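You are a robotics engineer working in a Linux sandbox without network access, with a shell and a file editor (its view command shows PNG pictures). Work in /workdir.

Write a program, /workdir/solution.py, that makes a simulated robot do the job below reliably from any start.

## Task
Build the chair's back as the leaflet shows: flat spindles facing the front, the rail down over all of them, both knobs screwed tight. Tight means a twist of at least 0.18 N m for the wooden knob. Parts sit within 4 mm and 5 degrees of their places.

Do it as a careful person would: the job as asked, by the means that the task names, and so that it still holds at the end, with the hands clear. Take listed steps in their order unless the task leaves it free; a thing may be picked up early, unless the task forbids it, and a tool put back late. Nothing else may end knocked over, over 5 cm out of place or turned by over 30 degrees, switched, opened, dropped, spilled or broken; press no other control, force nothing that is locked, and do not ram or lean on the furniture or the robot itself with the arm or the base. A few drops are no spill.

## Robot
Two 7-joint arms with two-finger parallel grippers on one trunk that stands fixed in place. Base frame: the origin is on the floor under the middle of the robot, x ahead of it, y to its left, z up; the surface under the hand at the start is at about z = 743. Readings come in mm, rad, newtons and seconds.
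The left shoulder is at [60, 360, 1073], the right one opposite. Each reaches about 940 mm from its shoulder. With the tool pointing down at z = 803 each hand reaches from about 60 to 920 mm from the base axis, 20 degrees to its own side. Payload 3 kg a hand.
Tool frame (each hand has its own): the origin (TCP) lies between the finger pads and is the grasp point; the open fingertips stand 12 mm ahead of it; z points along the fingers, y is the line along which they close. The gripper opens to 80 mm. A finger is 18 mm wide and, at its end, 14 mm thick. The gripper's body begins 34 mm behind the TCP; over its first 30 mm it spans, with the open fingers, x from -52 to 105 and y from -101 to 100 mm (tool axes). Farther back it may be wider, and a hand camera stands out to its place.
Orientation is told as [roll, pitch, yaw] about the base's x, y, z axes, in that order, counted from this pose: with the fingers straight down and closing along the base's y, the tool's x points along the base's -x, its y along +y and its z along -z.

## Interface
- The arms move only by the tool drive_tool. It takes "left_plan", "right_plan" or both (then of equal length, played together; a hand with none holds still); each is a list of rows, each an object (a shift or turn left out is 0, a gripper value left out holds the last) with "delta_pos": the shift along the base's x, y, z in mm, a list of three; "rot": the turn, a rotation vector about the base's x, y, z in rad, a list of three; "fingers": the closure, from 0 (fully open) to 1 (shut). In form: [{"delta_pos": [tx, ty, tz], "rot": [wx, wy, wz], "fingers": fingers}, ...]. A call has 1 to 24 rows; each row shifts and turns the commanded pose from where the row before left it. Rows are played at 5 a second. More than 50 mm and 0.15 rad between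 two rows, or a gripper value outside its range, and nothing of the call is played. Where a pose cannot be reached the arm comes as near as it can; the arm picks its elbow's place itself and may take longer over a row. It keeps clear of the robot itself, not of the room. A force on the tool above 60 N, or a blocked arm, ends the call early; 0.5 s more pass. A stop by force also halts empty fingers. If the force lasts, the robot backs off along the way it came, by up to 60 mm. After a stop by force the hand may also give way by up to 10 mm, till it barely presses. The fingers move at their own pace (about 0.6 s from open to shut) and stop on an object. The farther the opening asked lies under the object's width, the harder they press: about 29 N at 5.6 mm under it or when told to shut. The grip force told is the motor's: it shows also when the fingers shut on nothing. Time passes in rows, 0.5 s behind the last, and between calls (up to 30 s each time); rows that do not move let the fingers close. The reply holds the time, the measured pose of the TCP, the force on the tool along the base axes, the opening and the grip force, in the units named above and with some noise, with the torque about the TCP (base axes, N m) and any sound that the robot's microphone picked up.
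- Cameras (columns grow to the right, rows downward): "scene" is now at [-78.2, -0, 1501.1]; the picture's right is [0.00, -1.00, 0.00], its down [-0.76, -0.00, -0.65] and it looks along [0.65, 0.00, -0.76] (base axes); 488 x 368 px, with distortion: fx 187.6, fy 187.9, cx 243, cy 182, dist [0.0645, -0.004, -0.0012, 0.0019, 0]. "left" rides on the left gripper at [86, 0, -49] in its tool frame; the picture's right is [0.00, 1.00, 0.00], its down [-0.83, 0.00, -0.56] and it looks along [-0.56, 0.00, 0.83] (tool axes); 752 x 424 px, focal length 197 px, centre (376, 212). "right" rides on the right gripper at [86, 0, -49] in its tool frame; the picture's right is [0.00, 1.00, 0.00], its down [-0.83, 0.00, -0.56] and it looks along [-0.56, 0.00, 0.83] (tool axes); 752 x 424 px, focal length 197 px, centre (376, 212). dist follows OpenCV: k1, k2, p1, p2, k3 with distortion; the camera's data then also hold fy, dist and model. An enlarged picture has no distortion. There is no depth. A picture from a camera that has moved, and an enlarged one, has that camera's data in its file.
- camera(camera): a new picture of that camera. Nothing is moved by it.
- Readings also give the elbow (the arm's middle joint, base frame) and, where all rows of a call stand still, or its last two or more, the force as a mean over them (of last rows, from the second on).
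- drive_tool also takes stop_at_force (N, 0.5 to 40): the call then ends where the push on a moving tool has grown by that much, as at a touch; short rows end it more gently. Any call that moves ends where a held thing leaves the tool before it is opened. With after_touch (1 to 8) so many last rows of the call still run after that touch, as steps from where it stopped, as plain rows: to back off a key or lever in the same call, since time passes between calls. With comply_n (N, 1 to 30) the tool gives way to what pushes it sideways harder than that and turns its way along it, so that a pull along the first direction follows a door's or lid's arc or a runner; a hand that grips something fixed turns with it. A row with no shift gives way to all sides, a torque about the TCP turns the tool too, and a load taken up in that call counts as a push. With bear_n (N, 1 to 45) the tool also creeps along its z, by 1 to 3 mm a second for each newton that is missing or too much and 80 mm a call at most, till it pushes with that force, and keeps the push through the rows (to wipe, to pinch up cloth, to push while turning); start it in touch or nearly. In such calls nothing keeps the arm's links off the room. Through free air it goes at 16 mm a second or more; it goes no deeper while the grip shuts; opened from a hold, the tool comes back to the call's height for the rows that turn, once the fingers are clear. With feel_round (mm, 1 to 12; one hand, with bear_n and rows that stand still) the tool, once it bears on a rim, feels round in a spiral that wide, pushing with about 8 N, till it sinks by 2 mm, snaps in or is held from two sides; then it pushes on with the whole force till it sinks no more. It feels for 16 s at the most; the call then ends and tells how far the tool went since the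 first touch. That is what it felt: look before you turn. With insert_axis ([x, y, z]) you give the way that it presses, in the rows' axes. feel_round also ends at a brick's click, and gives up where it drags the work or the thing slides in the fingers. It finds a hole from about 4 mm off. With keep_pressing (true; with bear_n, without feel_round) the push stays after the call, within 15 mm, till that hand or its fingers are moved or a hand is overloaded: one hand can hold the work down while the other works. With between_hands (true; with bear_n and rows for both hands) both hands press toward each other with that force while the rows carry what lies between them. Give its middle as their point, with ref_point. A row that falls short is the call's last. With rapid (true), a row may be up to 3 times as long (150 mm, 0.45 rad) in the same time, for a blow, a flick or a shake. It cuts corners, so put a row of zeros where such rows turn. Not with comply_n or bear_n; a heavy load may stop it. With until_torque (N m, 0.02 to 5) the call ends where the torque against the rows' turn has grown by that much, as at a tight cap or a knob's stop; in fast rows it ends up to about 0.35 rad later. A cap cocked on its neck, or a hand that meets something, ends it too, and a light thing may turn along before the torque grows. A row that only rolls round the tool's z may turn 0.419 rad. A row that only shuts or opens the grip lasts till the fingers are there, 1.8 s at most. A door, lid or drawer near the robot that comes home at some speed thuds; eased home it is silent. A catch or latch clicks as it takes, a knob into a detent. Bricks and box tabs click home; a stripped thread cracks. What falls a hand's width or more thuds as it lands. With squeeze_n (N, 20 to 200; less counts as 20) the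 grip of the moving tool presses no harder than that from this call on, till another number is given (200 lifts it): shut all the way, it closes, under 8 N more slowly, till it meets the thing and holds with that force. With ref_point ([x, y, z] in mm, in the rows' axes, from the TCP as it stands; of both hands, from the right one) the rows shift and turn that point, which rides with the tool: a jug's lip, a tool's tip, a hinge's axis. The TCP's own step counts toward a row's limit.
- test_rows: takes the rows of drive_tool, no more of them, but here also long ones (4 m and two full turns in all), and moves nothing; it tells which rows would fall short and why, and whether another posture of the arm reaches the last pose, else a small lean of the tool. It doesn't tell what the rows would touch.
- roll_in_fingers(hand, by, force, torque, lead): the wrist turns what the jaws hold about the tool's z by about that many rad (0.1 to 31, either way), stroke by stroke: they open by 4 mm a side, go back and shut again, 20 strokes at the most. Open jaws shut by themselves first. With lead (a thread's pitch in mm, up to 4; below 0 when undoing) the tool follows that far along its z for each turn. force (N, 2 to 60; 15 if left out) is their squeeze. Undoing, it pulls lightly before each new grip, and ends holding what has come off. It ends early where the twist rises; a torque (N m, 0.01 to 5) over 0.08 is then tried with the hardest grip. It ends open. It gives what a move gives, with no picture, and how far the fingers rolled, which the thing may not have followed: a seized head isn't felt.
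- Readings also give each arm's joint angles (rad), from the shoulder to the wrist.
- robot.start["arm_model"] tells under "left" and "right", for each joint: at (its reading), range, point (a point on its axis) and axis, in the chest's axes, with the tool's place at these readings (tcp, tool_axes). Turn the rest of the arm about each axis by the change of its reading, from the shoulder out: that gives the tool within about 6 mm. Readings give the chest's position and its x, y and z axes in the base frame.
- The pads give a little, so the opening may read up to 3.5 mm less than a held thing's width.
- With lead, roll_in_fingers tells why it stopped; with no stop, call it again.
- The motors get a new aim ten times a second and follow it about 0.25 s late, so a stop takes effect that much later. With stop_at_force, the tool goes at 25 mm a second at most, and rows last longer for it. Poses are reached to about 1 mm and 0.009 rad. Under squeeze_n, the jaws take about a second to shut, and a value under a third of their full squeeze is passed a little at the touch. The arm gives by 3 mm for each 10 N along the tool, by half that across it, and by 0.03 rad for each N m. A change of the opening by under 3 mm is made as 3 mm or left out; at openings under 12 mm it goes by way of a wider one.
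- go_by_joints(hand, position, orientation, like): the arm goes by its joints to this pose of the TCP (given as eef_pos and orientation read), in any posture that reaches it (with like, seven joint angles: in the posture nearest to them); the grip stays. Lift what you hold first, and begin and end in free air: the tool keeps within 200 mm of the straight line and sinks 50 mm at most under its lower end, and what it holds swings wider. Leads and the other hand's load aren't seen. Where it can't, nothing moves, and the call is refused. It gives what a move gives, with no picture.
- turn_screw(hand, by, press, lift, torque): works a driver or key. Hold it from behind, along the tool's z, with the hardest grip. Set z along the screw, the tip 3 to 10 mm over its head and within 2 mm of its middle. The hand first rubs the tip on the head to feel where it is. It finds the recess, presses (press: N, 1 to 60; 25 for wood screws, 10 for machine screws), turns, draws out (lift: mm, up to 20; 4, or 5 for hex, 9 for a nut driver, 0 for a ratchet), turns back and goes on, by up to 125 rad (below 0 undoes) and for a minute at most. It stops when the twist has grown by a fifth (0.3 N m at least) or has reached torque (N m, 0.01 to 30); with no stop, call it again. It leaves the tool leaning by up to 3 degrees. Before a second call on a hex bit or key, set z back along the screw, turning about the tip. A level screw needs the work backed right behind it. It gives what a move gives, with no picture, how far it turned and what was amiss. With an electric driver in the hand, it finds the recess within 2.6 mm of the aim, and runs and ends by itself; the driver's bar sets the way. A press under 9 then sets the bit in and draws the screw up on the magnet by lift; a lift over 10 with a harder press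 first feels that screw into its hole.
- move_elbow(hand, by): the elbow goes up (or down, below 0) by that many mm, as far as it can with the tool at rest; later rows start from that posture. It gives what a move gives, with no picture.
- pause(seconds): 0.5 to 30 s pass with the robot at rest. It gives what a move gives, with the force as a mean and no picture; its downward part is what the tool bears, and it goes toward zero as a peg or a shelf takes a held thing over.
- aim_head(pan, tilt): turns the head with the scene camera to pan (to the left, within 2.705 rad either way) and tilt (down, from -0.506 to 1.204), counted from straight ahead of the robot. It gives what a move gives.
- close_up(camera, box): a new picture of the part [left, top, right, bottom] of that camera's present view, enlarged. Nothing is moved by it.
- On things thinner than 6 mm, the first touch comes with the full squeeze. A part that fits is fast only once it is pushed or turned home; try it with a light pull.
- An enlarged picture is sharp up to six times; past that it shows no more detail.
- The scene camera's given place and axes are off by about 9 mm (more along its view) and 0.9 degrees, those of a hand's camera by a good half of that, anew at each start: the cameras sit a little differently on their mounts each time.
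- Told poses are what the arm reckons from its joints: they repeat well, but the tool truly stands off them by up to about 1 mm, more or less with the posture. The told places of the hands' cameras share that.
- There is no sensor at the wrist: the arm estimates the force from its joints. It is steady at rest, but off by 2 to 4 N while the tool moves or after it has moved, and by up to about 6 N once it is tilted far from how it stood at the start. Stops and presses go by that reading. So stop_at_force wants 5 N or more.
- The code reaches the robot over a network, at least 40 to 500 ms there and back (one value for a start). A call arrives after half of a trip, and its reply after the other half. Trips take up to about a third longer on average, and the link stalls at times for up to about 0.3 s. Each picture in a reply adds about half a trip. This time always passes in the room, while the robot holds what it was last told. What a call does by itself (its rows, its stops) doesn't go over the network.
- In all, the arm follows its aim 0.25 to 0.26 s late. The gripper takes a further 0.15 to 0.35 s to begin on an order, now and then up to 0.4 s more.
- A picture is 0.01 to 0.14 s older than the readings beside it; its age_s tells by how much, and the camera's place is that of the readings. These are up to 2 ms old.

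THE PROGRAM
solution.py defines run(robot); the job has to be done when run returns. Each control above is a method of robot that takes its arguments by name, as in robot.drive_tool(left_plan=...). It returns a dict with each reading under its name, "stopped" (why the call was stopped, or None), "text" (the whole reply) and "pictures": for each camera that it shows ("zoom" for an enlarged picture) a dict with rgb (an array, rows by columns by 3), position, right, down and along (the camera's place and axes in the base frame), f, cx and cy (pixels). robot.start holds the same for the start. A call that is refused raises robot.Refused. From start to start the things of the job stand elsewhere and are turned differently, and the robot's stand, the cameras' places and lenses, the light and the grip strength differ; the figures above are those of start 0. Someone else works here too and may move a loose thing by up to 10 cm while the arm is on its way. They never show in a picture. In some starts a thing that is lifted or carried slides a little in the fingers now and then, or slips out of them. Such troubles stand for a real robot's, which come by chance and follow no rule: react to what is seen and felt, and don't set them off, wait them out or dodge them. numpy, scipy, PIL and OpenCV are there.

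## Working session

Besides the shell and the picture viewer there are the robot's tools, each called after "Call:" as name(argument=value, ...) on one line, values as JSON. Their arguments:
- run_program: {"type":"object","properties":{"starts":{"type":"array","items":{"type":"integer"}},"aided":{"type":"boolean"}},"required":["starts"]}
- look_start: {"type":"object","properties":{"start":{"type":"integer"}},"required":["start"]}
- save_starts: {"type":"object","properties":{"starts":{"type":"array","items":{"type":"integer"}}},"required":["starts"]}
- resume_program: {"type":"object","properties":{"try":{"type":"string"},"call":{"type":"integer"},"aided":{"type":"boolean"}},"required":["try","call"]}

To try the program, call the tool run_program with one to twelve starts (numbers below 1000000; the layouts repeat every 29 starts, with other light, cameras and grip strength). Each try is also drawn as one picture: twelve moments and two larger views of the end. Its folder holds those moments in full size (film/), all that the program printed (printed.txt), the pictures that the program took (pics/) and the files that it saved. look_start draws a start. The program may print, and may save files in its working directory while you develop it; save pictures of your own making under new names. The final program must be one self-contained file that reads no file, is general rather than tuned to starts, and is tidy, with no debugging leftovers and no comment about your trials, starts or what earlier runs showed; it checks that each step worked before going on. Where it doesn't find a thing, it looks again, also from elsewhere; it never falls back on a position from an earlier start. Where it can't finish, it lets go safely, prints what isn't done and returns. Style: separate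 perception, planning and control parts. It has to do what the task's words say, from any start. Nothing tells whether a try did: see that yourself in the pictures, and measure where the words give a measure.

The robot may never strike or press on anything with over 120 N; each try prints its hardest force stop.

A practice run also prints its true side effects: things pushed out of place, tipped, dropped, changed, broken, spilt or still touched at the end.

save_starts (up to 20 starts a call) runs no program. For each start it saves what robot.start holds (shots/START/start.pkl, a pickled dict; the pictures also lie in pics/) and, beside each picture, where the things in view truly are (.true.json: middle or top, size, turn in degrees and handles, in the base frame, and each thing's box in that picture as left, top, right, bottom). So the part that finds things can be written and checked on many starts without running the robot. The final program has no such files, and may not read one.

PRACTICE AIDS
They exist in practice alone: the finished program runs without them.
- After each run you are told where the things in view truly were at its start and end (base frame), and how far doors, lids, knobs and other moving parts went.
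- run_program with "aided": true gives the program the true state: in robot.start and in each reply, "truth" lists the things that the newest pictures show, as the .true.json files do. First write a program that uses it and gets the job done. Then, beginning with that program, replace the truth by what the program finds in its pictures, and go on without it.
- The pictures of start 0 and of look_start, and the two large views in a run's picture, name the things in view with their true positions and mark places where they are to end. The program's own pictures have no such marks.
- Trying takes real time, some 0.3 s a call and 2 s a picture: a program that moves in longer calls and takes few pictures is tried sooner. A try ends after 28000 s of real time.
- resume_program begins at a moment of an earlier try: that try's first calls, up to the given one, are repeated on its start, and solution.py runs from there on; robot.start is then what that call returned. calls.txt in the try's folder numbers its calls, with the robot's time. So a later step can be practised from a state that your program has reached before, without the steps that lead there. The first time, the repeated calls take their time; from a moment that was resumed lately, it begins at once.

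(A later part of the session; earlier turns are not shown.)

```bash
cd /workdir && ls -la . src dev runs | head -120 && cat src/a_geometry.py src/b_shapes.py
```

```text
.:
total 72
drwxr-xr-x  9 agent agent  4096 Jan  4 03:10 .
drwxr-xr-x 22 root  root   4096 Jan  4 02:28 ..
drwxr-xr-x  2 agent agent  4096 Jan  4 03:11 dev
drwxr-xr-x  2 agent agent  4096 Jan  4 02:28 pics
drwxr-xr-x 22 agent agent  4096 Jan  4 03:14 runs
drwxr-xr-x 47 agent agent  4096 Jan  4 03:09 shots
-rw-r--r--  1 agent agent 34010 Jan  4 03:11 solution.py
drwxr-xr-x  2 agent agent  4096 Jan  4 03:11 src
drwxr-xr-x  3 agent agent  4096 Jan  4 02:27 start0
drwxr-xr-x  2 agent agent  4096 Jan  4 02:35 view

dev:
total 88
drwxr-xr-x 2 agent agent 4096 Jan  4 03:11 .
drwxr-xr-x 9 agent agent 4096 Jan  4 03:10 ..
-rw-r--r-- 1 agent agent  876 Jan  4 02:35 c1.py
-rw-r--r-- 1 agent agent 1628 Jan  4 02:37 c2.py
-rw-r--r-- 1 agent agent 1088 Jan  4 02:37 c3.py
-rw-r--r-- 1 agent agent 2271 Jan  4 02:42 c4.py
-rw-r--r-- 1 agent agent  861 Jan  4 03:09 c5.py
-rw-r--r-- 1 agent agent 1075 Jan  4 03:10 c6.py
-rw-r--r-- 1 agent agent  406 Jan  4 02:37 cal0L.pkl
-rw-r--r-- 1 agent agent  398 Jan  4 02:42 cal0R.pkl
-rw-r--r-- 1 agent agent 1015 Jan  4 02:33 e1.py
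-rw-r--r-- 1 agent agent 1388 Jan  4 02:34 e2.py
-rw-r--r-- 1 agent agent 1026 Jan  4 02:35 e3.py
-rw-r--r-- 1 agent agent 2841 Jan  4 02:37 e4.py
-rw-r--r-- 1 agent agent 1855 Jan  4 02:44 e5.py
-rw-r--r-- 1 agent agent 2184 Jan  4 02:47 e6.py
-rw-r--r-- 1 agent agent 3555 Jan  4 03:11 e7.py
-rw-r--r-- 1 agent agent  627 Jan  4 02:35 grid.py
-rw-r--r-- 1 agent agent 1132 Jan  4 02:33 lay.py
-rw-r--r-- 1 agent agent  492 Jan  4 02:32 mont.py
-rw-r--r-- 1 agent agent 3867 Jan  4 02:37 vis.py
-rw-r--r-- 1 agent agent 2557 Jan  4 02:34 xlib.py

runs:
total 88
drwxr-xr-x 22 agent agent 4096 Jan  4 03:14 .
drwxr-xr-x  9 agent agent 4096 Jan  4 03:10 ..
drwxr-xr-x  4 agent agent 4096 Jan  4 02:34 003_start0
drwxr-xr-x  4 agent agent 4096 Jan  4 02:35 004_start0
drwxr-xr-x  4 agent agent 4096 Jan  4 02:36 005_start0
drwxr-xr-x  4 agent agent 4096 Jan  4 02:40 006_start0
drwxr-xr-x  4 agent agent 4096 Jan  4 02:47 007_start0
drwxr-xr-x  4 agent agent 4096 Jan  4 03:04 008_start0
drwxr-xr-x  4 agent agent 4096 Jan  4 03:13 010_start24
drwxr-xr-x  4 agent agent 4096 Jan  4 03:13 010_start9
drwxr-xr-x  4 agent agent 4096 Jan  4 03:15 011_start15
drwxr-xr-x  4 agent agent 4096 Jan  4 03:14 011_start30
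drwxr-xr-x  4 agent agent 4096 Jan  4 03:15 011_start31
drwxr-xr-x  4 agent agent 4096 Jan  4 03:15 011_start36
drwxr-xr-x  4 agent agent 4096 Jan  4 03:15 011_start41
drwxr-xr-x  4 agent agent 4096 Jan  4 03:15 011_start45
drwxr-xr-x  4 agent agent 4096 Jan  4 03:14 011_start48
drwxr-xr-x  4 agent agent 4096 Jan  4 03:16 011_start52
drwxr-xr-x  4 agent agent 4096 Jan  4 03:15 011_start62
drwxr-xr-x  4 agent agent 4096 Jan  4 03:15 011_start64
drwxr-xr-x  4 agent agent 4096 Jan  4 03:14 011_start80
drwxr-xr-x  4 agent agent 4096 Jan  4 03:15 011_start97

src:
total 44
drwxr-xr-x 2 agent agent 4096 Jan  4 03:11 .
drwxr-xr-x 9 agent agent 4096 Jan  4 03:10 ..
-rw-r--r-- 1 agent agent 3070 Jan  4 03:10 a_geometry.py
-rw-r--r-- 1 agent agent 6749 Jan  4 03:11 b_shapes.py
-rw-r--r-- 1 agent agent 3188 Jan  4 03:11 c1_view.py
-rw-r--r-- 1 agent agent 4008 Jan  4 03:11 d1_kin.py
-rw-r--r-- 1 agent agent 7087 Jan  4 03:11 d2_route.py
-rw-r--r-- 1 agent agent 6353 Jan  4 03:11 e1_rig.py
"""Builds the back of a chair: three flat and four round spindles, the top rail and two knobs.

The file has five parts: geometry and the shapes of the things, perception, planning,
control, and the job itself. Lengths are in mm, angles in rad, poses are 4 x 4 matrices.
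"""
import itertools
from dataclasses import dataclass, field

import cv2
import numpy as np
from scipy import ndimage
from scipy.optimize import least_squares
from scipy.spatial.transform import Rotation

# ======================================================================================
# Geometry
# ======================================================================================

EX, EY, EZ = np.eye(3)
HANDS = ("left", "right")
SIDE = {"left": 1.0, "right": -1.0}
OTHER = {"left": "right", "right": "left"}


def skew(v):
    return np.array([[0.0, -v[2], v[1]], [v[2], 0.0, -v[0]], [-v[1], v[0], 0.0]])


def unit(v):
    v = np.asarray(v, float)
    return v / np.maximum(np.linalg.norm(v, axis=-1, keepdims=True), 1e-9)


def wrap(angle, period=2 * np.pi):
    return (angle + period / 2) % period - period / 2


def shift(*offset):
    """A pure translation, given as one vector or as three numbers."""
    pose = np.eye(4)
    pose[:3, 3] = np.ravel(offset)
    return pose


def turn(rotvec):
    """A pure rotation, given as a rotation vector."""
    pose = np.eye(4)
    pose[:3, :3] = cv2.Rodrigues(np.array(rotvec, float))[0]
    return pose


def rotvec_of(pose):
    return Rotation.from_matrix(pose[:3, :3]).as_rotvec()


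def inverse(pose):
    out = np.eye(4)
    out[:3, :3] = pose[:3, :3].T
    out[:3, 3] = -pose[:3, 3] @ pose[:3, :3]
    return out


def carry(pose, points):
    """Takes points from the frame of a pose into the frame that the pose is given in."""
    return np.asarray(points, float) @ pose[:3, :3].T + pose[:3, 3]


def bearing(v):
    return float(np.arctan2(v[1], v[0]))


def swing_to(axis):
    """The shortest rotation vector that takes z to the given direction."""
    across = np.array([-axis[1], axis[0], 0.0])
    if np.linalg.norm(across) < 1e-9:
        return np.pi * EX * (axis[2] < 0)
    return unit(across) * np.arctan2(np.linalg.norm(across), axis[2])


def yaw_and_lean(pose):
    """Splits a rotation into turn(yaw * z) @ turn(lean), with lean about a level axis."""
    lean = -swing_to(pose[2, :3])
    return bearing((pose @ turn(-lean))[:3, 0]), lean


def tilt_of(pose):
    return float(np.arccos(np.clip(pose[2, 2], -1, 1)))


def upright(position, yaw=0.0):
    return shift(position) @ turn(yaw * EZ)


def gap_between(a, b):
    """The distance and the angle between two poses."""
    return float(np.linalg.norm(a[:3, 3] - b[:3, 3])), float(np.linalg.norm(rotvec_of(inverse(a) @ b)))


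def corners(low, high):
    return np.array(list(itertools.product(*zip(low, high))), float)


def ring(radius, height=0.0, count=24):
    angle = np.linspace(0, 2 * np.pi, count, endpoint=False)
    return np.c_[radius * np.cos(angle), radius * np.sin(angle), np.full(count, float(height))]


FINGERS_DOWN = turn(np.pi * EY)


# ======================================================================================
# The shapes of the things
# ======================================================================================

SPINDLE_LENGTH, SPINDLE_DEPTH, TENON_WIDTH = 189.0, 24.0, 9.2
SEAT_THICKNESS, HOLE_RADIUS = 34.0, 7.0
SHOULDER_HEIGHT, STUD_HEIGHT = 150.0, 199.0
RAIL_HEIGHT, RAIL_WIDTH = 36.0, 26.0
KNOB_WAIST, KNOB_WIDTH, THREAD_PITCH = 15.0, 30.0, 1.0
BLOCK_HEIGHT, BLOCK_DEPTH = 35.0, 25.0


def back_curve(x):
    """Points of the bow that holes, posts and rail follow; x runs along it, y to the rear."""
    x = np.asarray(x, float)
    return np.stack([x, -41.0 * (x / 178.0) ** 2, 0 * x], -1)


HOLES = back_curve(44.0 * np.arange(-3, 4))
POSTS = back_curve([-178.0, 178.0])
HOLE_KINDS = ("round", "flat", "round", "flat", "round", "flat", "round")
BLOCK_SLOTS = np.outer(48.0 * np.arange(-3, 4), EX)
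SEAT_MIDDLE = np.array([0.0, -155.0, 0.0])


@dataclass
class Shape:
    """Convex pieces and hole mouths for the cameras; rounded boxes and balls for collisions."""
    pieces: list
    boxes: list
    balls: np.ndarray = None
    mouths: list = field(default_factory=list)

    @property
    def points(self):
        return np.vstack(self.pieces)


def turned(profile, at=(0.0, 0.0, 0.0)):
    """The convex pieces of a turned part, from its (height, radius) profile."""
    return [np.vstack([ring(r0, z0), ring(r1, z1)]) + at
            for (z0, r0), (z1, r1) in zip(profile, profile[1:]) if z1 > z0]


def box(low, high, radius=0.0, frame=np.eye(4)):
    low, high = np.array(low, float), np.array(high, float)
    return frame @ shift((low + high) / 2), (high - low) / 2 - radius, radius


def rod(radius, foot, top, at=(0.0, 0.0, 0.0)):
    return box((-radius, -radius, foot), (radius, radius, top), 0.8 * min(radius, (top - foot) / 2), shift(at))


def ball_grid(xs, ys, zs, radius):
    return np.array([(*centre, radius) for centre in itertools.product(xs, ys, zs)], float)


def round_spindle_shape():
    profile = [(0, 4.3), (2.5, 5.8), (25, 5.8), (45, 8.3), (60, 9.3), (85, 6.1), (92, 7.7), (100, 6.0),
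               (183, 4.5), (189, 2.5)]
    heights = np.arange(5.0, 186, 7.5)
    balls = np.c_[0 * heights, 0 * heights, heights, np.interp(heights, *np.array(profile).T)]
    return Shape(turned(profile), [rod(9.3, 0, 100), rod(5.5, 100, 189)], balls)


def flat_spindle_shape():
    outline = [(5.8, 60), (16, 126), (6, 155)]
    paddle = np.array([(side * x, y, z) for x, z in outline for side in (-1, 1) for y in (-5.3, 5.3)])
    pieces = turned([(0, 4.3), (2.5, 5.8), (62, 5.8)]) + [paddle] + turned([(154, 4.5), (183, 4.5), (189, 2.5)])
    balls = np.vstack([ball_grid([0], [0], np.arange(5.0, 186, 7.5), 5.5),
                       ball_grid([-10, 10], [0], [120, 128], 6), ball_grid([-5, 5], [0], [90, 105, 140], 6)])
    return Shape(pieces, [rod(5.8, 0, 189), box((-16, -6, 75), (16, 6, 150), 5)], balls)


def seat_shape():
    x = np.linspace(-188, 188, 25)
    flank = [(203, -42), (210, -130), (212, -200), (204, -298), (188, -328)]
    outline = np.vstack([back_curve(x)[:, :2] + (0, 29), flank, np.array(flank) * (-1, 1)])
    pieces = [np.vstack([np.c_[outline, np.full(len(outline), z)] for z in (-SEAT_THICKNESS + 1, -1.5)])]
    boxes = [box((-210, -329, -SEAT_THICKNESS), (210, -30, 0)), box((-170, -30, -SEAT_THICKNESS), (170, 5, 0)),
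             box((-110, 0, -SEAT_THICKNESS), (110, 29, 0))]
    post = [(0, 13), (6, 13), (12, 10), (30, 15), (45, 16), (72, 9.5), (80, 13), (88, 9.3), (150, 12),
            (150, 5.5), (183.5, 5.5), (185, 4.3), (185, 2.8), (197, 2.8), (198.7, 2)]
    for at in POSTS:
        pieces += turned(post, at)
        boxes += [rod(16, 0, 85, at), rod(12, 85, 150, at), rod(5.5, 150, STUD_HEIGHT, at)]
    return Shape(pieces, boxes, mouths=[(at, HOLE_RADIUS) for at in HOLES])


def rail_shape():
    section = [(0, y * side, z) for side in (-1, 1) for y, z in ((11.5, 0), (13, 1.5), (13, 34.5), (11.5, 36))]
    spine = back_curve(np.linspace(-199, 199, 21))
    pieces = [np.vstack([a + section, b + section]) for a, b in zip(spine, spine[1:])]
    boxes = [box((0, -13, 0), (np.linalg.norm(b - a), 13, RAIL_HEIGHT), 0, upright(a, bearing(b - a)))
             for a, b in zip(spine[::2], spine[2::2])]
    balls = np.vstack([np.c_[back_curve(np.linspace(-188, 188, 30)) + z * EZ, np.full(30, 13.0)] for z in (13, 23)])
    return Shape(pieces, boxes, balls, [(at + RAIL_HEIGHT * EZ, 5.8) for at in POSTS])


def knob_shape():
    profile = [(0, 11.2), (3, 11.2), (5.5, 9), (13, 15.4), (21, 14.4), (28, 5)]
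    return Shape(turned(profile), [rod(15.5, 0, 28)], ball_grid([0], [0], [14], 15))


def block_shape():
    low, high = (-175, -30, -BLOCK_HEIGHT), (175, 30, 0)
    return Shape([corners(low, high)], [box(low, high)])


SHAPES = {"round": round_spindle_shape(), "flat": flat_spindle_shape(), "seat": seat_shape(),
          "rail": rail_shape(), "knob": knob_shape(), "block": block_shape()}

PALM_BALLS = np.vstack([
    ball_grid([-8, 8], np.linspace(-86, 86, 15), [-50], 16),
    ball_grid([-15, 15], np.linspace(-86, 86, 11), [-68, -92], 17),
    [(92, 0, -61, 28), (55, 0, -86, 16), (-40, -10, -58, 16), (-40, 10, -58, 16), (10, -65, -135, 32)]])


def finger_balls(opening):
    """Balls that cover both fingers, in the tool's frame."""
    one = np.vstack([ball_grid([-6, 0, 6], [3, 11.5], [-2, 9], 3), ball_grid([-4, 4], [13], [-11], 6),
                     ball_grid([-4, 4], [17], [-20, -30], 7)]) + (0, opening / 2, 0, 0)
    return np.vstack([one, one * (1, -1, 1, 1)])


def hand_pieces(opening):
    """Convex pieces of the hand that can hide things from a camera, in the tool's frame."""
    out = opening / 2
    finger = [corners((-9.5, out, -6), (9.5, out + 15, 12.5)),
              np.vstack([corners((-10, out + 8, -6), (10, out + 15, -5)),
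                         corners((-11, out + 10, -38), (11, out + 27, -19))])]
    return finger + [piece * (1, -1, 1) for piece in finger] + [corners((-30, -104, -110), (30, 104, -35))]


@dataclass(eq=False)
class Thing:
    """A thing on the table; its state is "loose", "in block", "held" or "fitted"."""
    kind: str
    pose: np.ndarray
    state: str = "loose"
    place: int = None

    @property
    def shape(self):
        return SHAPES[self.kind]

    @property
    def points(self):
        return carry(self.pose, self.shape.points)

    @property
    def middle(self):
        local = self.shape.points
        return carry(self.pose, (local.min(0) + local.max(0)) / 2)

    def pieces(self):
        return [carry(self.pose, piece) for piece in self.shape.pieces]

    def boxes(self):
        return [(self.pose @ frame, half, radius) for frame, half, radius in self.shape.boxes]
```

```bash
cd /workdir && cat src/c1_view.py src/d1_kin.py src/d2_route.py src/e1_rig.py
```

```text
# ======================================================================================
# Perception
# ======================================================================================


class View:
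    """A picture with the camera that took it. `mount` corrects the camera's told pose."""

    def __init__(self, told, focal, centre, rgb=None, mount=np.eye(4), blinds=()):
        self.told, self.focal, self.centre, self.rgb = told, focal, np.asarray(centre, float), rgb
        self.pose = told @ mount
        self.blinds = list(blinds)
        self._log = None

    @property
    def eye(self):
        return self.pose[:3, 3]

    @property
    def log(self):
        """The picture's logarithm, in which contrasts do not depend on the light."""
        if self._log is None:
            self._log = np.log(self.rgb.astype(np.float32) + 14)
        return self._log

    def depth(self, points):
        return (np.asarray(points) - self.eye) @ self.pose[:3, 2]

    def project(self, points):
        local = (np.asarray(points, float) - self.eye) @ self.pose[:3, :3]
        return self.centre + self.focal * local[..., :2] / np.maximum(local[..., 2:], 5.0)

    def rays(self, pixels):
        flat = (np.asarray(pixels, float) - self.centre) / self.focal
        return np.concatenate([flat, np.ones_like(flat[..., :1])], -1) @ self.pose[:3, :3].T

    def on_level(self, pixels, height):
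        rays = self.rays(pixels)
        return self.eye + rays * (height - self.eye[2]) / rays[..., 2:]

    def contains(self, pixels, border=2.0):
        size = np.array(self.rgb.shape[1::-1])
        return np.all((pixels >= border) & (pixels <= size - 1 - border), -1)

    def sample(self, image, points):
        return read_at(image, self.project(points))


def read_at(image, pixels):
    pixels = pixels.astype(np.float32)
    return cv2.remap(image, pixels[..., 0], pixels[..., 1], cv2.INTER_LINEAR, borderMode=cv2.BORDER_REPLICATE)


def told_pose(picture):
    pose = shift(picture["position"])
    axes = np.stack([picture["right"], picture["down"], picture["along"]], 1)
    pose[:3, :3] = Rotation.from_matrix(axes).as_matrix()
    return pose


def stitch(pictures):
    """Joins enlarged pictures from one camera pose: the picture, its focal length and its centre."""
    focal = pictures[0]["f"]
    scales = [focal / picture["f"] for picture in pictures]
    centres = np.array([(picture["cx"] - 0.5, picture["cy"] - 0.5) for picture in pictures]) * np.c_[scales]
    if len(pictures) == 1:
        return pictures[0]["rgb"], focal, centres[0]
    centre = centres.max(0)
    size = tuple(int(n) for n in centre - centres.min(0) + pictures[0]["rgb"].shape[1::-1])
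    total, weight = np.zeros((*size[::-1], 3), np.float32), np.zeros(size[::-1], np.float32)
    for picture, scale, own in zip(pictures, scales, centres):
        placing = np.c_[scale * np.eye(2), centre - own]
        tile = picture["rgb"].astype(np.float32)
        total += cv2.warpAffine(tile, placing, size)
        weight += cv2.warpAffine(np.ones(tile.shape[:2], np.float32), placing, size)
    return np.rint(total / np.maximum(weight, 1e-3)[..., None]).astype(np.uint8), focal, centre


# ======================================================================================
# Planning
# ======================================================================================


class Kinematics:
    """The chain of one arm: where its links are, and which joint angles follow a path."""

    LIMIT_MARGIN = 0.07
    STRETCH_MARGIN = 5.0

    def __init__(self, model, chest):
        self.rest = np.array(model["at"], float)
        self.low, self.high = np.array(model["range"], float).T
        self.points = carry(chest, model["point"])
        self.axes = unit(np.array(model["axis"], float) @ chest[:3, :3].T)
        self.tool = shift(carry(chest, model["tcp"]))
        self.tool[:3, :3] = chest[:3, :3] @ Rotation.from_matrix(np.array(model["tool_axes"]).T).as_matrix()
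        self.shoulder = self.points[0]
        self.span = np.linalg.norm(np.diff(self.points[[0, 3, 4]], axis=0), axis=1).sum()

    def forward(self, joints):
        """The pose of the tool, and a point on and the direction of each joint's axis."""
        rotation, origin = np.eye(3), np.zeros(3)
        points, axes = np.empty((7, 3)), np.empty((7, 3))
        for i, change in enumerate(joints - self.rest):
            points[i], axes[i] = rotation @ self.points[i] + origin, rotation @ self.axes[i]
            rotation = rotation @ cv2.Rodrigues(self.axes[i] * change)[0]
            origin = points[i] - rotation @ self.points[i]
        pose = shift(origin)
        pose[:3, :3] = rotation
        return pose @ self.tool, points, axes

    def solve(self, pose, joints):
        """Joint angles for a pose near the given ones, with the elbow up; None if out of reach."""
        low, high = self.low + self.LIMIT_MARGIN, self.high - self.LIMIT_MARGIN
        for attempt in range(14):
            tool, points, axes = self.forward(joints)
            error = np.r_[(pose[:3, 3] - tool[:3, 3]) / 400, cv2.Rodrigues(pose[:3, :3] @ tool[:3, :3].T)[0].ravel()]
            if np.abs(error).max() < 1e-3:
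                stretched = np.linalg.norm(points[4] - points[0]) > self.span - self.STRETCH_MARGIN
                return None if stretched else joints
            jacobian = np.vstack([np.cross(axes, tool[:3, 3] - points).T / 400, axes.T])
            solver = jacobian.T @ np.linalg.inv(jacobian @ jacobian.T + 1e-3 * np.eye(6))
            ease = 0.5 * (np.clip(joints, low + 0.2, high - 0.2) - joints)
            ease[2] -= 0.1 * joints[2] * (attempt < 2)
            step = solver @ error + (ease - solver @ (jacobian @ ease)) * (attempt < 8)
            joints = np.clip(joints + step / max(1.0, np.abs(step).max() / 0.4), low, high)
        return None

    def follow(self, poses, joints):
        """Joint angles for each pose of a path; None if the arm cannot follow it."""
        postures = []
        for pose in poses:
            joints = self.solve(pose, joints)
            if joints is None:
                return None
            postures.append(joints)
        return postures

    def strain(self, joints):
        """0 for an easy posture, rising to about 1 at a joint's limit or at full stretch."""
        points = self.forward(joints)[1]
        slack = np.minimum(joints - self.low, self.high - joints).min()
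        stretch = np.linalg.norm(points[4] - points[0]) - self.span
        return max(0.0, 1 - slack / 0.6) + max(0.0, 1 + stretch / 40)

    def balls(self, joints):
        """Balls (x, y, z, radius) that cover the forearm and the wrist."""
        tool, points, axes = self.forward(joints)
        elbow, wrist, back = points[3], points[4], -tool[:3, 2]
        forearm = axes[4] * np.sign(axes[4] @ (elbow - wrist))
        balls = [(*elbow, 85), (*(tool[:3, 3] + 150 * back), 50), (*(tool[:3, 3] + 225 * back), 62)]
        balls += [(*(wrist + reach * forearm), 62) for reach in (0, 60, 120, 180, 240, 300)]
        balls += [(*(wrist + reach * forearm + side * axes[5]), 48) for reach in (0, 70, 140) for side in (-70, 70)]
        return np.array(balls)


class Obstacles:
    """Rounded boxes and the table, with the clearance that balls have from them."""

    def __init__(self, boxes, table):
        self.table = table
        self.centres = np.array([frame[:3, 3] for frame, _, _ in boxes]).reshape(-1, 3)
        self.axes = np.array([frame[:3, :3] for frame, _, _ in boxes]).reshape(-1, 3, 3)
        self.halves = np.array([half for _, half, _ in boxes]).reshape(-1, 3)
        self.radii = np.array([radius for _, _, radius in boxes])
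        self.bounds = np.einsum("kij,kj->ki", np.abs(self.axes), self.halves) + self.radii[:, None]

    def clearance(self, balls, enough=40.0):
        centres, radii = balls[:, :3], balls[:, 3]
        least = min(enough, (centres[:, 2] - radii).min() - self.table)
        offsets = centres[:, None] - self.centres
        i, k = np.nonzero(np.all(np.abs(offsets) < self.bounds + (radii + enough)[:, None, None], -1))
        if len(i) == 0:
            return least
        beyond = np.abs(np.einsum("ni,nij->nj", offsets[i, k], self.axes[k])) - self.halves[k]
        distance = np.linalg.norm(np.maximum(beyond, 0), axis=1) + np.minimum(beyond.max(1), 0)
        return min(least, (distance - radii[i] - self.radii[k]).min())


def moved_balls(pose, balls):
    return np.c_[carry(pose, balls[:, :3]), balls[:, 3]]


def tool_pose(position, yaw, pitch=0.0, roll=0.0):
    """The tool heading along `yaw`; a positive pitch swings the fingers forward from straight down."""
    return upright(position, yaw) @ turn([roll, -pitch, 0.0]) @ FINGERS_DOWN


def path_through(start, vias, goal, laps=0, step=44.0, swing=0.135):
    """Poses along straight legs, one for each row. The tool turns evenly on the longest leg."""
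    (yaw0, lean0), (yaw1, lean1) = yaw_and_lean(start @ FINGERS_DOWN), yaw_and_lean(goal @ FINGERS_DOWN)
    yaw = wrap(yaw1 - yaw0) + 2 * np.pi * laps

    def attitude(share):
        return turn((yaw0 + share * yaw) * EZ) @ turn(lean0 + share * (lean1 - lean0)) @ FINGERS_DOWN

    rate = max(gap_between(attitude(t), attitude(t + 0.05))[1] / 0.05 for t in (0.0, 0.5, 0.95))
    stops = np.array([start[:3, 3], *vias, goal[:3, 3]])
    lengths = np.linalg.norm(np.diff(stops, axis=0), axis=1)
    turning = int(np.argmax(np.linalg.norm(np.diff(stops[:, :2], axis=0), axis=1)))
    poses = []
    for leg, length in enumerate(lengths):
        count = int(np.ceil(max(length / step, rate / swing * (leg == turning), 1e-3)))
        for t in np.arange(1, count + 1) / count:
            share = t if leg == turning else float(leg > turning)
            poses.append(shift(stops[leg] + t * (stops[leg + 1] - stops[leg])) @ attitude(share))
        if leg < len(lengths) - 1:
            poses.append(poses[-1])
    return poses


class Router:
    """Finds poses and paths on which one arm, with what it holds, touches nothing."""

    MARGIN = 16.0

    def __init__(self, kinematics, obstacles, opening, load=None):
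        self.kinematics, self.obstacles = kinematics, obstacles
        self.body = np.vstack([PALM_BALLS, finger_balls(opening)] + ([] if load is None else [load]))

    def hand_clearance(self, pose):
        return self.obstacles.clearance(moved_balls(pose, self.body))

    def arm_clearance(self, joints):
        return self.obstacles.clearance(self.kinematics.balls(joints))

    def postures(self, pose):
        """The postures in which the arm can stand at a pose, coming from its resting one."""
        chain = self.kinematics
        if np.linalg.norm(pose[:3, 3] - 207 * pose[:3, 2] - chain.shoulder) > chain.span + 88:
            return []
        found = []
        for laps in self.laps(chain.tool, chain.rest, pose):
            joints = chain.follow(path_through(chain.tool, [], pose, laps, 200.0, 0.5), chain.rest)
            if joints is not None and self.arm_clearance(joints[-1]) > 0:
                found.append(joints[-1])
        return found

    def strain(self, pose):
        """How awkward a pose is for the arm: 0 at ease, about 1 at a limit, infinite out of reach."""
        return min((self.kinematics.strain(joints) for joints in self.postures(pose)), default=np.inf)

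    def laps(self, start, joints, goal):
        """Whole turns to add to the shortest turn so that the last joint may stay in its range."""
        chain = self.kinematics
        yaw = wrap(yaw_and_lean(goal @ FINGERS_DOWN)[0] - yaw_and_lean(start @ FINGERS_DOWN)[0])
        sweep = wrap(bearing(goal[:3, 3] - chain.shoulder) - bearing(start[:3, 3] - chain.shoulder))
        middle, half = (chain.high[6] + chain.low[6]) / 2, (chain.high[6] - chain.low[6]) / 2
        off = {laps: abs(joints[6] + np.sign(chain.axes[6, 2]) * (yaw + 2 * np.pi * laps - sweep) - middle)
               for laps in (0, -1, 1)}
        return [laps for laps in sorted(off, key=off.get) if off[laps] < half + 0.3]

    def is_free(self, start, poses):
        """Whether the hand keeps its distance on a path; near both ends it may be as close as it is there."""
        ends = [(pose, min(self.hand_clearance(pose), self.MARGIN) - 2.5) for pose in (start, poses[-1])]
        for i in sorted(range(len(poses)), key=lambda i: (i % 4, i)):
            margin = min(self.MARGIN, *(base + 0.15 * np.linalg.norm(poses[i][:3, 3] - end[:3, 3])
                                        for end, base in ends))
            if self.hand_clearance(poses[i]) < margin:
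                return False
        return True

    def detours(self, position, other):
        """Via points near one end of a move: none, to the sides, and above it."""
        inward = unit((self.kinematics.shoulder - position) * (1, 1, 0))
        beyond = max(0.0, np.linalg.norm((self.kinematics.shoulder - position)[:2]) - 680)
        rises = sorted({40.0, 110.0, 220.0, 300.0, max(40.0, other[2] - position[2])})
        offsets = [rise * EZ for rise in rises] + list(ring(75.0, 12.0, 8))
        offsets += [rise * EZ + beyond * inward for rise in rises if beyond > 20]
        return [[]] + [[position + offset] for offset in offsets if position[2] + offset[2] < 1330]

    def route(self, start, joints, goal):
        """The shortest free path that the arm can follow, as poses for rows; None if there is none."""
        if self.hand_clearance(goal) < -1 or not self.postures(goal):
            return None
        a, b = start[:3, 3], goal[:3, 3]
        ways = [first + last for first in self.detours(a, b) for last in self.detours(b, a)]
        ways.sort(key=lambda vias: np.linalg.norm(np.diff([a, *vias, b], axis=0), axis=1).sum() + 30 * len(vias))
        least = min(0.0, self.arm_clearance(joints) - 3)
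        for laps in self.laps(start, joints, goal):
            for vias in ways:
                if not self.is_free(start, path_through(start, vias, goal, laps, 14.0, 0.09)):
                    continue
                poses = path_through(start, vias, goal, laps)
                postures = self.kinematics.follow(poses, joints)
                if postures is not None and min(map(self.arm_clearance, postures)) > least:
                    return poses
        return None


# ======================================================================================
# Control
# ======================================================================================


class Trouble(Exception):
    """A step did not come out as planned; the job looks again and tries anew."""


class Arm:
    """What is known of one arm: its readings, the pose it was told, and what it holds."""

    def __init__(self, name, start):
        self.name = name
        chest = shift(start["chest position"])
        chest[:3, :3] = Rotation.from_matrix(np.array(start["chest axes"]).T).as_matrix()
        self.kinematics = Kinematics(start["arm_model"][name], chest)
        self.held, self.grip = None, None
        self.read(start)
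        self.aim = self.pose

    def read(self, reply):
        attitude = Rotation.from_euler("xyz", reply[f"{self.name}_orientation"]).as_rotvec()
        self.pose = shift(reply[f"{self.name}_eef_pos"]) @ turn(attitude) @ FINGERS_DOWN
        self.joints = np.array(reply[f"{self.name}_joint angles"], float)
        self.opening = reply[f"{self.name}_opening"]
        self.force = np.array(reply[f"{self.name}_wrist_force"], float)
        self.torque = np.array(reply[f"{self.name}_torque"], float)
        if self.held is not None:
            self.held.pose = self.pose @ self.grip

    @property
    def position(self):
        return self.pose[:3, 3]

    def balls(self):
        hand = np.array([(0, y, -65, 45) for y in (-65, 0, 65)] + [(0, 0, -12, 25 + self.opening / 2), (85, 0, -62, 35)])
        return np.vstack([self.kinematics.balls(self.joints), moved_balls(self.pose, hand)])


class Rig:
    """The robot's controls and cameras, in terms of poses and views."""

    MAX_ROWS, MAX_ZOOM = 24, 6.0

    def __init__(self, robot):
        self.robot = robot
        self.arms = {name: Arm(name, robot.start) for name in HANDS}
        self.lenses = robot.start["pictures"]
        self.seats = {name: inverse(self.arms[name].pose) @ told_pose(self.lenses[name]) for name in HANDS}
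        self.mounts = {name: np.eye(4) for name in self.lenses}

    def call(self, control, **arguments):
        try:
            reply = getattr(self.robot, control)(**arguments)
        except self.robot.Refused as refusal:
            raise Trouble(f"{control} was refused: {refusal}") from None
        for arm in self.arms.values():
            if f"{arm.name}_eef_pos" in reply:
                arm.read(reply)
        return reply

    def drive(self, paths, openings=None, **options):
        """Plays a list of tool poses for each arm in `paths`; gives why it stopped, or None."""
        count = max(len(poses) for poses in paths.values())
        for first in range(0, count, self.MAX_ROWS):
            plans, aims = {}, {}
            for arm, poses in paths.items():
                rows, aim = [], arm.aim
                for i in range(first, min(count, first + self.MAX_ROWS)):
                    pose = poses[min(i, len(poses) - 1)]
                    rows.append({"delta_pos": (pose[:3, 3] - aim[:3, 3]).tolist(),
                                 "rot": rotvec_of(pose @ inverse(aim)).tolist()})
                    aim = pose
                if openings and arm in openings:
                    rows[0]["fingers"] = float(np.clip(1 - openings[arm] / 80, 0, 1))
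                plans[f"{arm.name}_plan"], aims[arm] = rows, aim
            stopped = self.call("drive_tool", **plans, **options)["stopped"]
            for arm, aim in aims.items():
                distance, angle = gap_between(aim, arm.pose)
                yielded = stopped or "bear_n" in options or "comply_n" in options
                arm.aim = arm.pose if yielded or distance > 6 or angle > 0.05 else aim
            if stopped:
                return stopped
        return None

    def camera_at(self, name):
        lens = self.lenses[name]
        told = self.arms[name].pose @ self.seats[name] if name in HANDS else told_pose(lens)
        return View(told, lens["f"], (lens["cx"], lens["cy"]), lens["rgb"], self.mounts[name])

    def photograph(self, name, points, margin=10.0, tiles=1):
        """A view of the given points and `margin` mm around them, as sharp as so many pictures allow."""
        camera = self.camera_at(name)
        points = np.reshape(points, (-1, 3))
        pixels = camera.project(points)
        border = (1.3 * margin * camera.focal / np.maximum(camera.depth(points), 40.0))[:, None]
        return self.photograph_box(name, (pixels - border).min(0), (pixels + border).max(0), tiles)

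    def photograph_box(self, name, low, high, tiles):
        size = np.array(self.lenses[name]["rgb"].shape[1::-1], float)
        low = np.clip(low, 0, size - 1)
        high = np.clip(high, low + 1, size)

        def zoom_of(grid):
            return max(1.0, min(self.MAX_ZOOM, *(size / ((high - low) / grid + 2))))

        grids = [np.array(g) for g in itertools.product(range(1, tiles + 1), repeat=2) if g[0] * g[1] <= tiles]
        grid = max(grids, key=lambda g: zoom_of(g) * 0.9 ** g.prod())
        tile = np.minimum(np.ceil(size / zoom_of(grid)), size)
        span = np.minimum(np.maximum(high - low, tile), size)
        first = np.clip((low + high - span) / 2, 0, size - span)
        pictures = []
        for index in itertools.product(*map(range, grid)):
            corner = np.floor(first + np.array(index) * (span - tile) / np.maximum(grid - 1, 1))
            part = [int(n) for n in (*corner, *(corner + tile))]
            pictures.append(self.call("close_up", camera=name, box=part)["pictures"]["zoom"])
        rgb, focal, centre = stitch(pictures)
        return View(told_pose(pictures[-1]), focal, centre, rgb, self.mounts[name], self.blinds(name))

    def blinds(self, name):
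        """Convex pieces of the robot that may stand between a camera and what it looks at."""
        pieces = []
        for arm in self.arms.values():
            pieces += [carry(arm.pose, piece) for piece in hand_pieces(arm.opening)]
            if arm.name != name:
                star = unit(np.vstack([corners(-np.ones(3), np.ones(3)), np.eye(3), -np.eye(3)]))
                pieces += [ball[:3] + 1.1 * ball[3] * star for ball in arm.kinematics.balls(arm.joints)]
                pieces.append(carry(arm.pose, corners((30, -23, -95), (112, 23, -36))))
        return pieces
```

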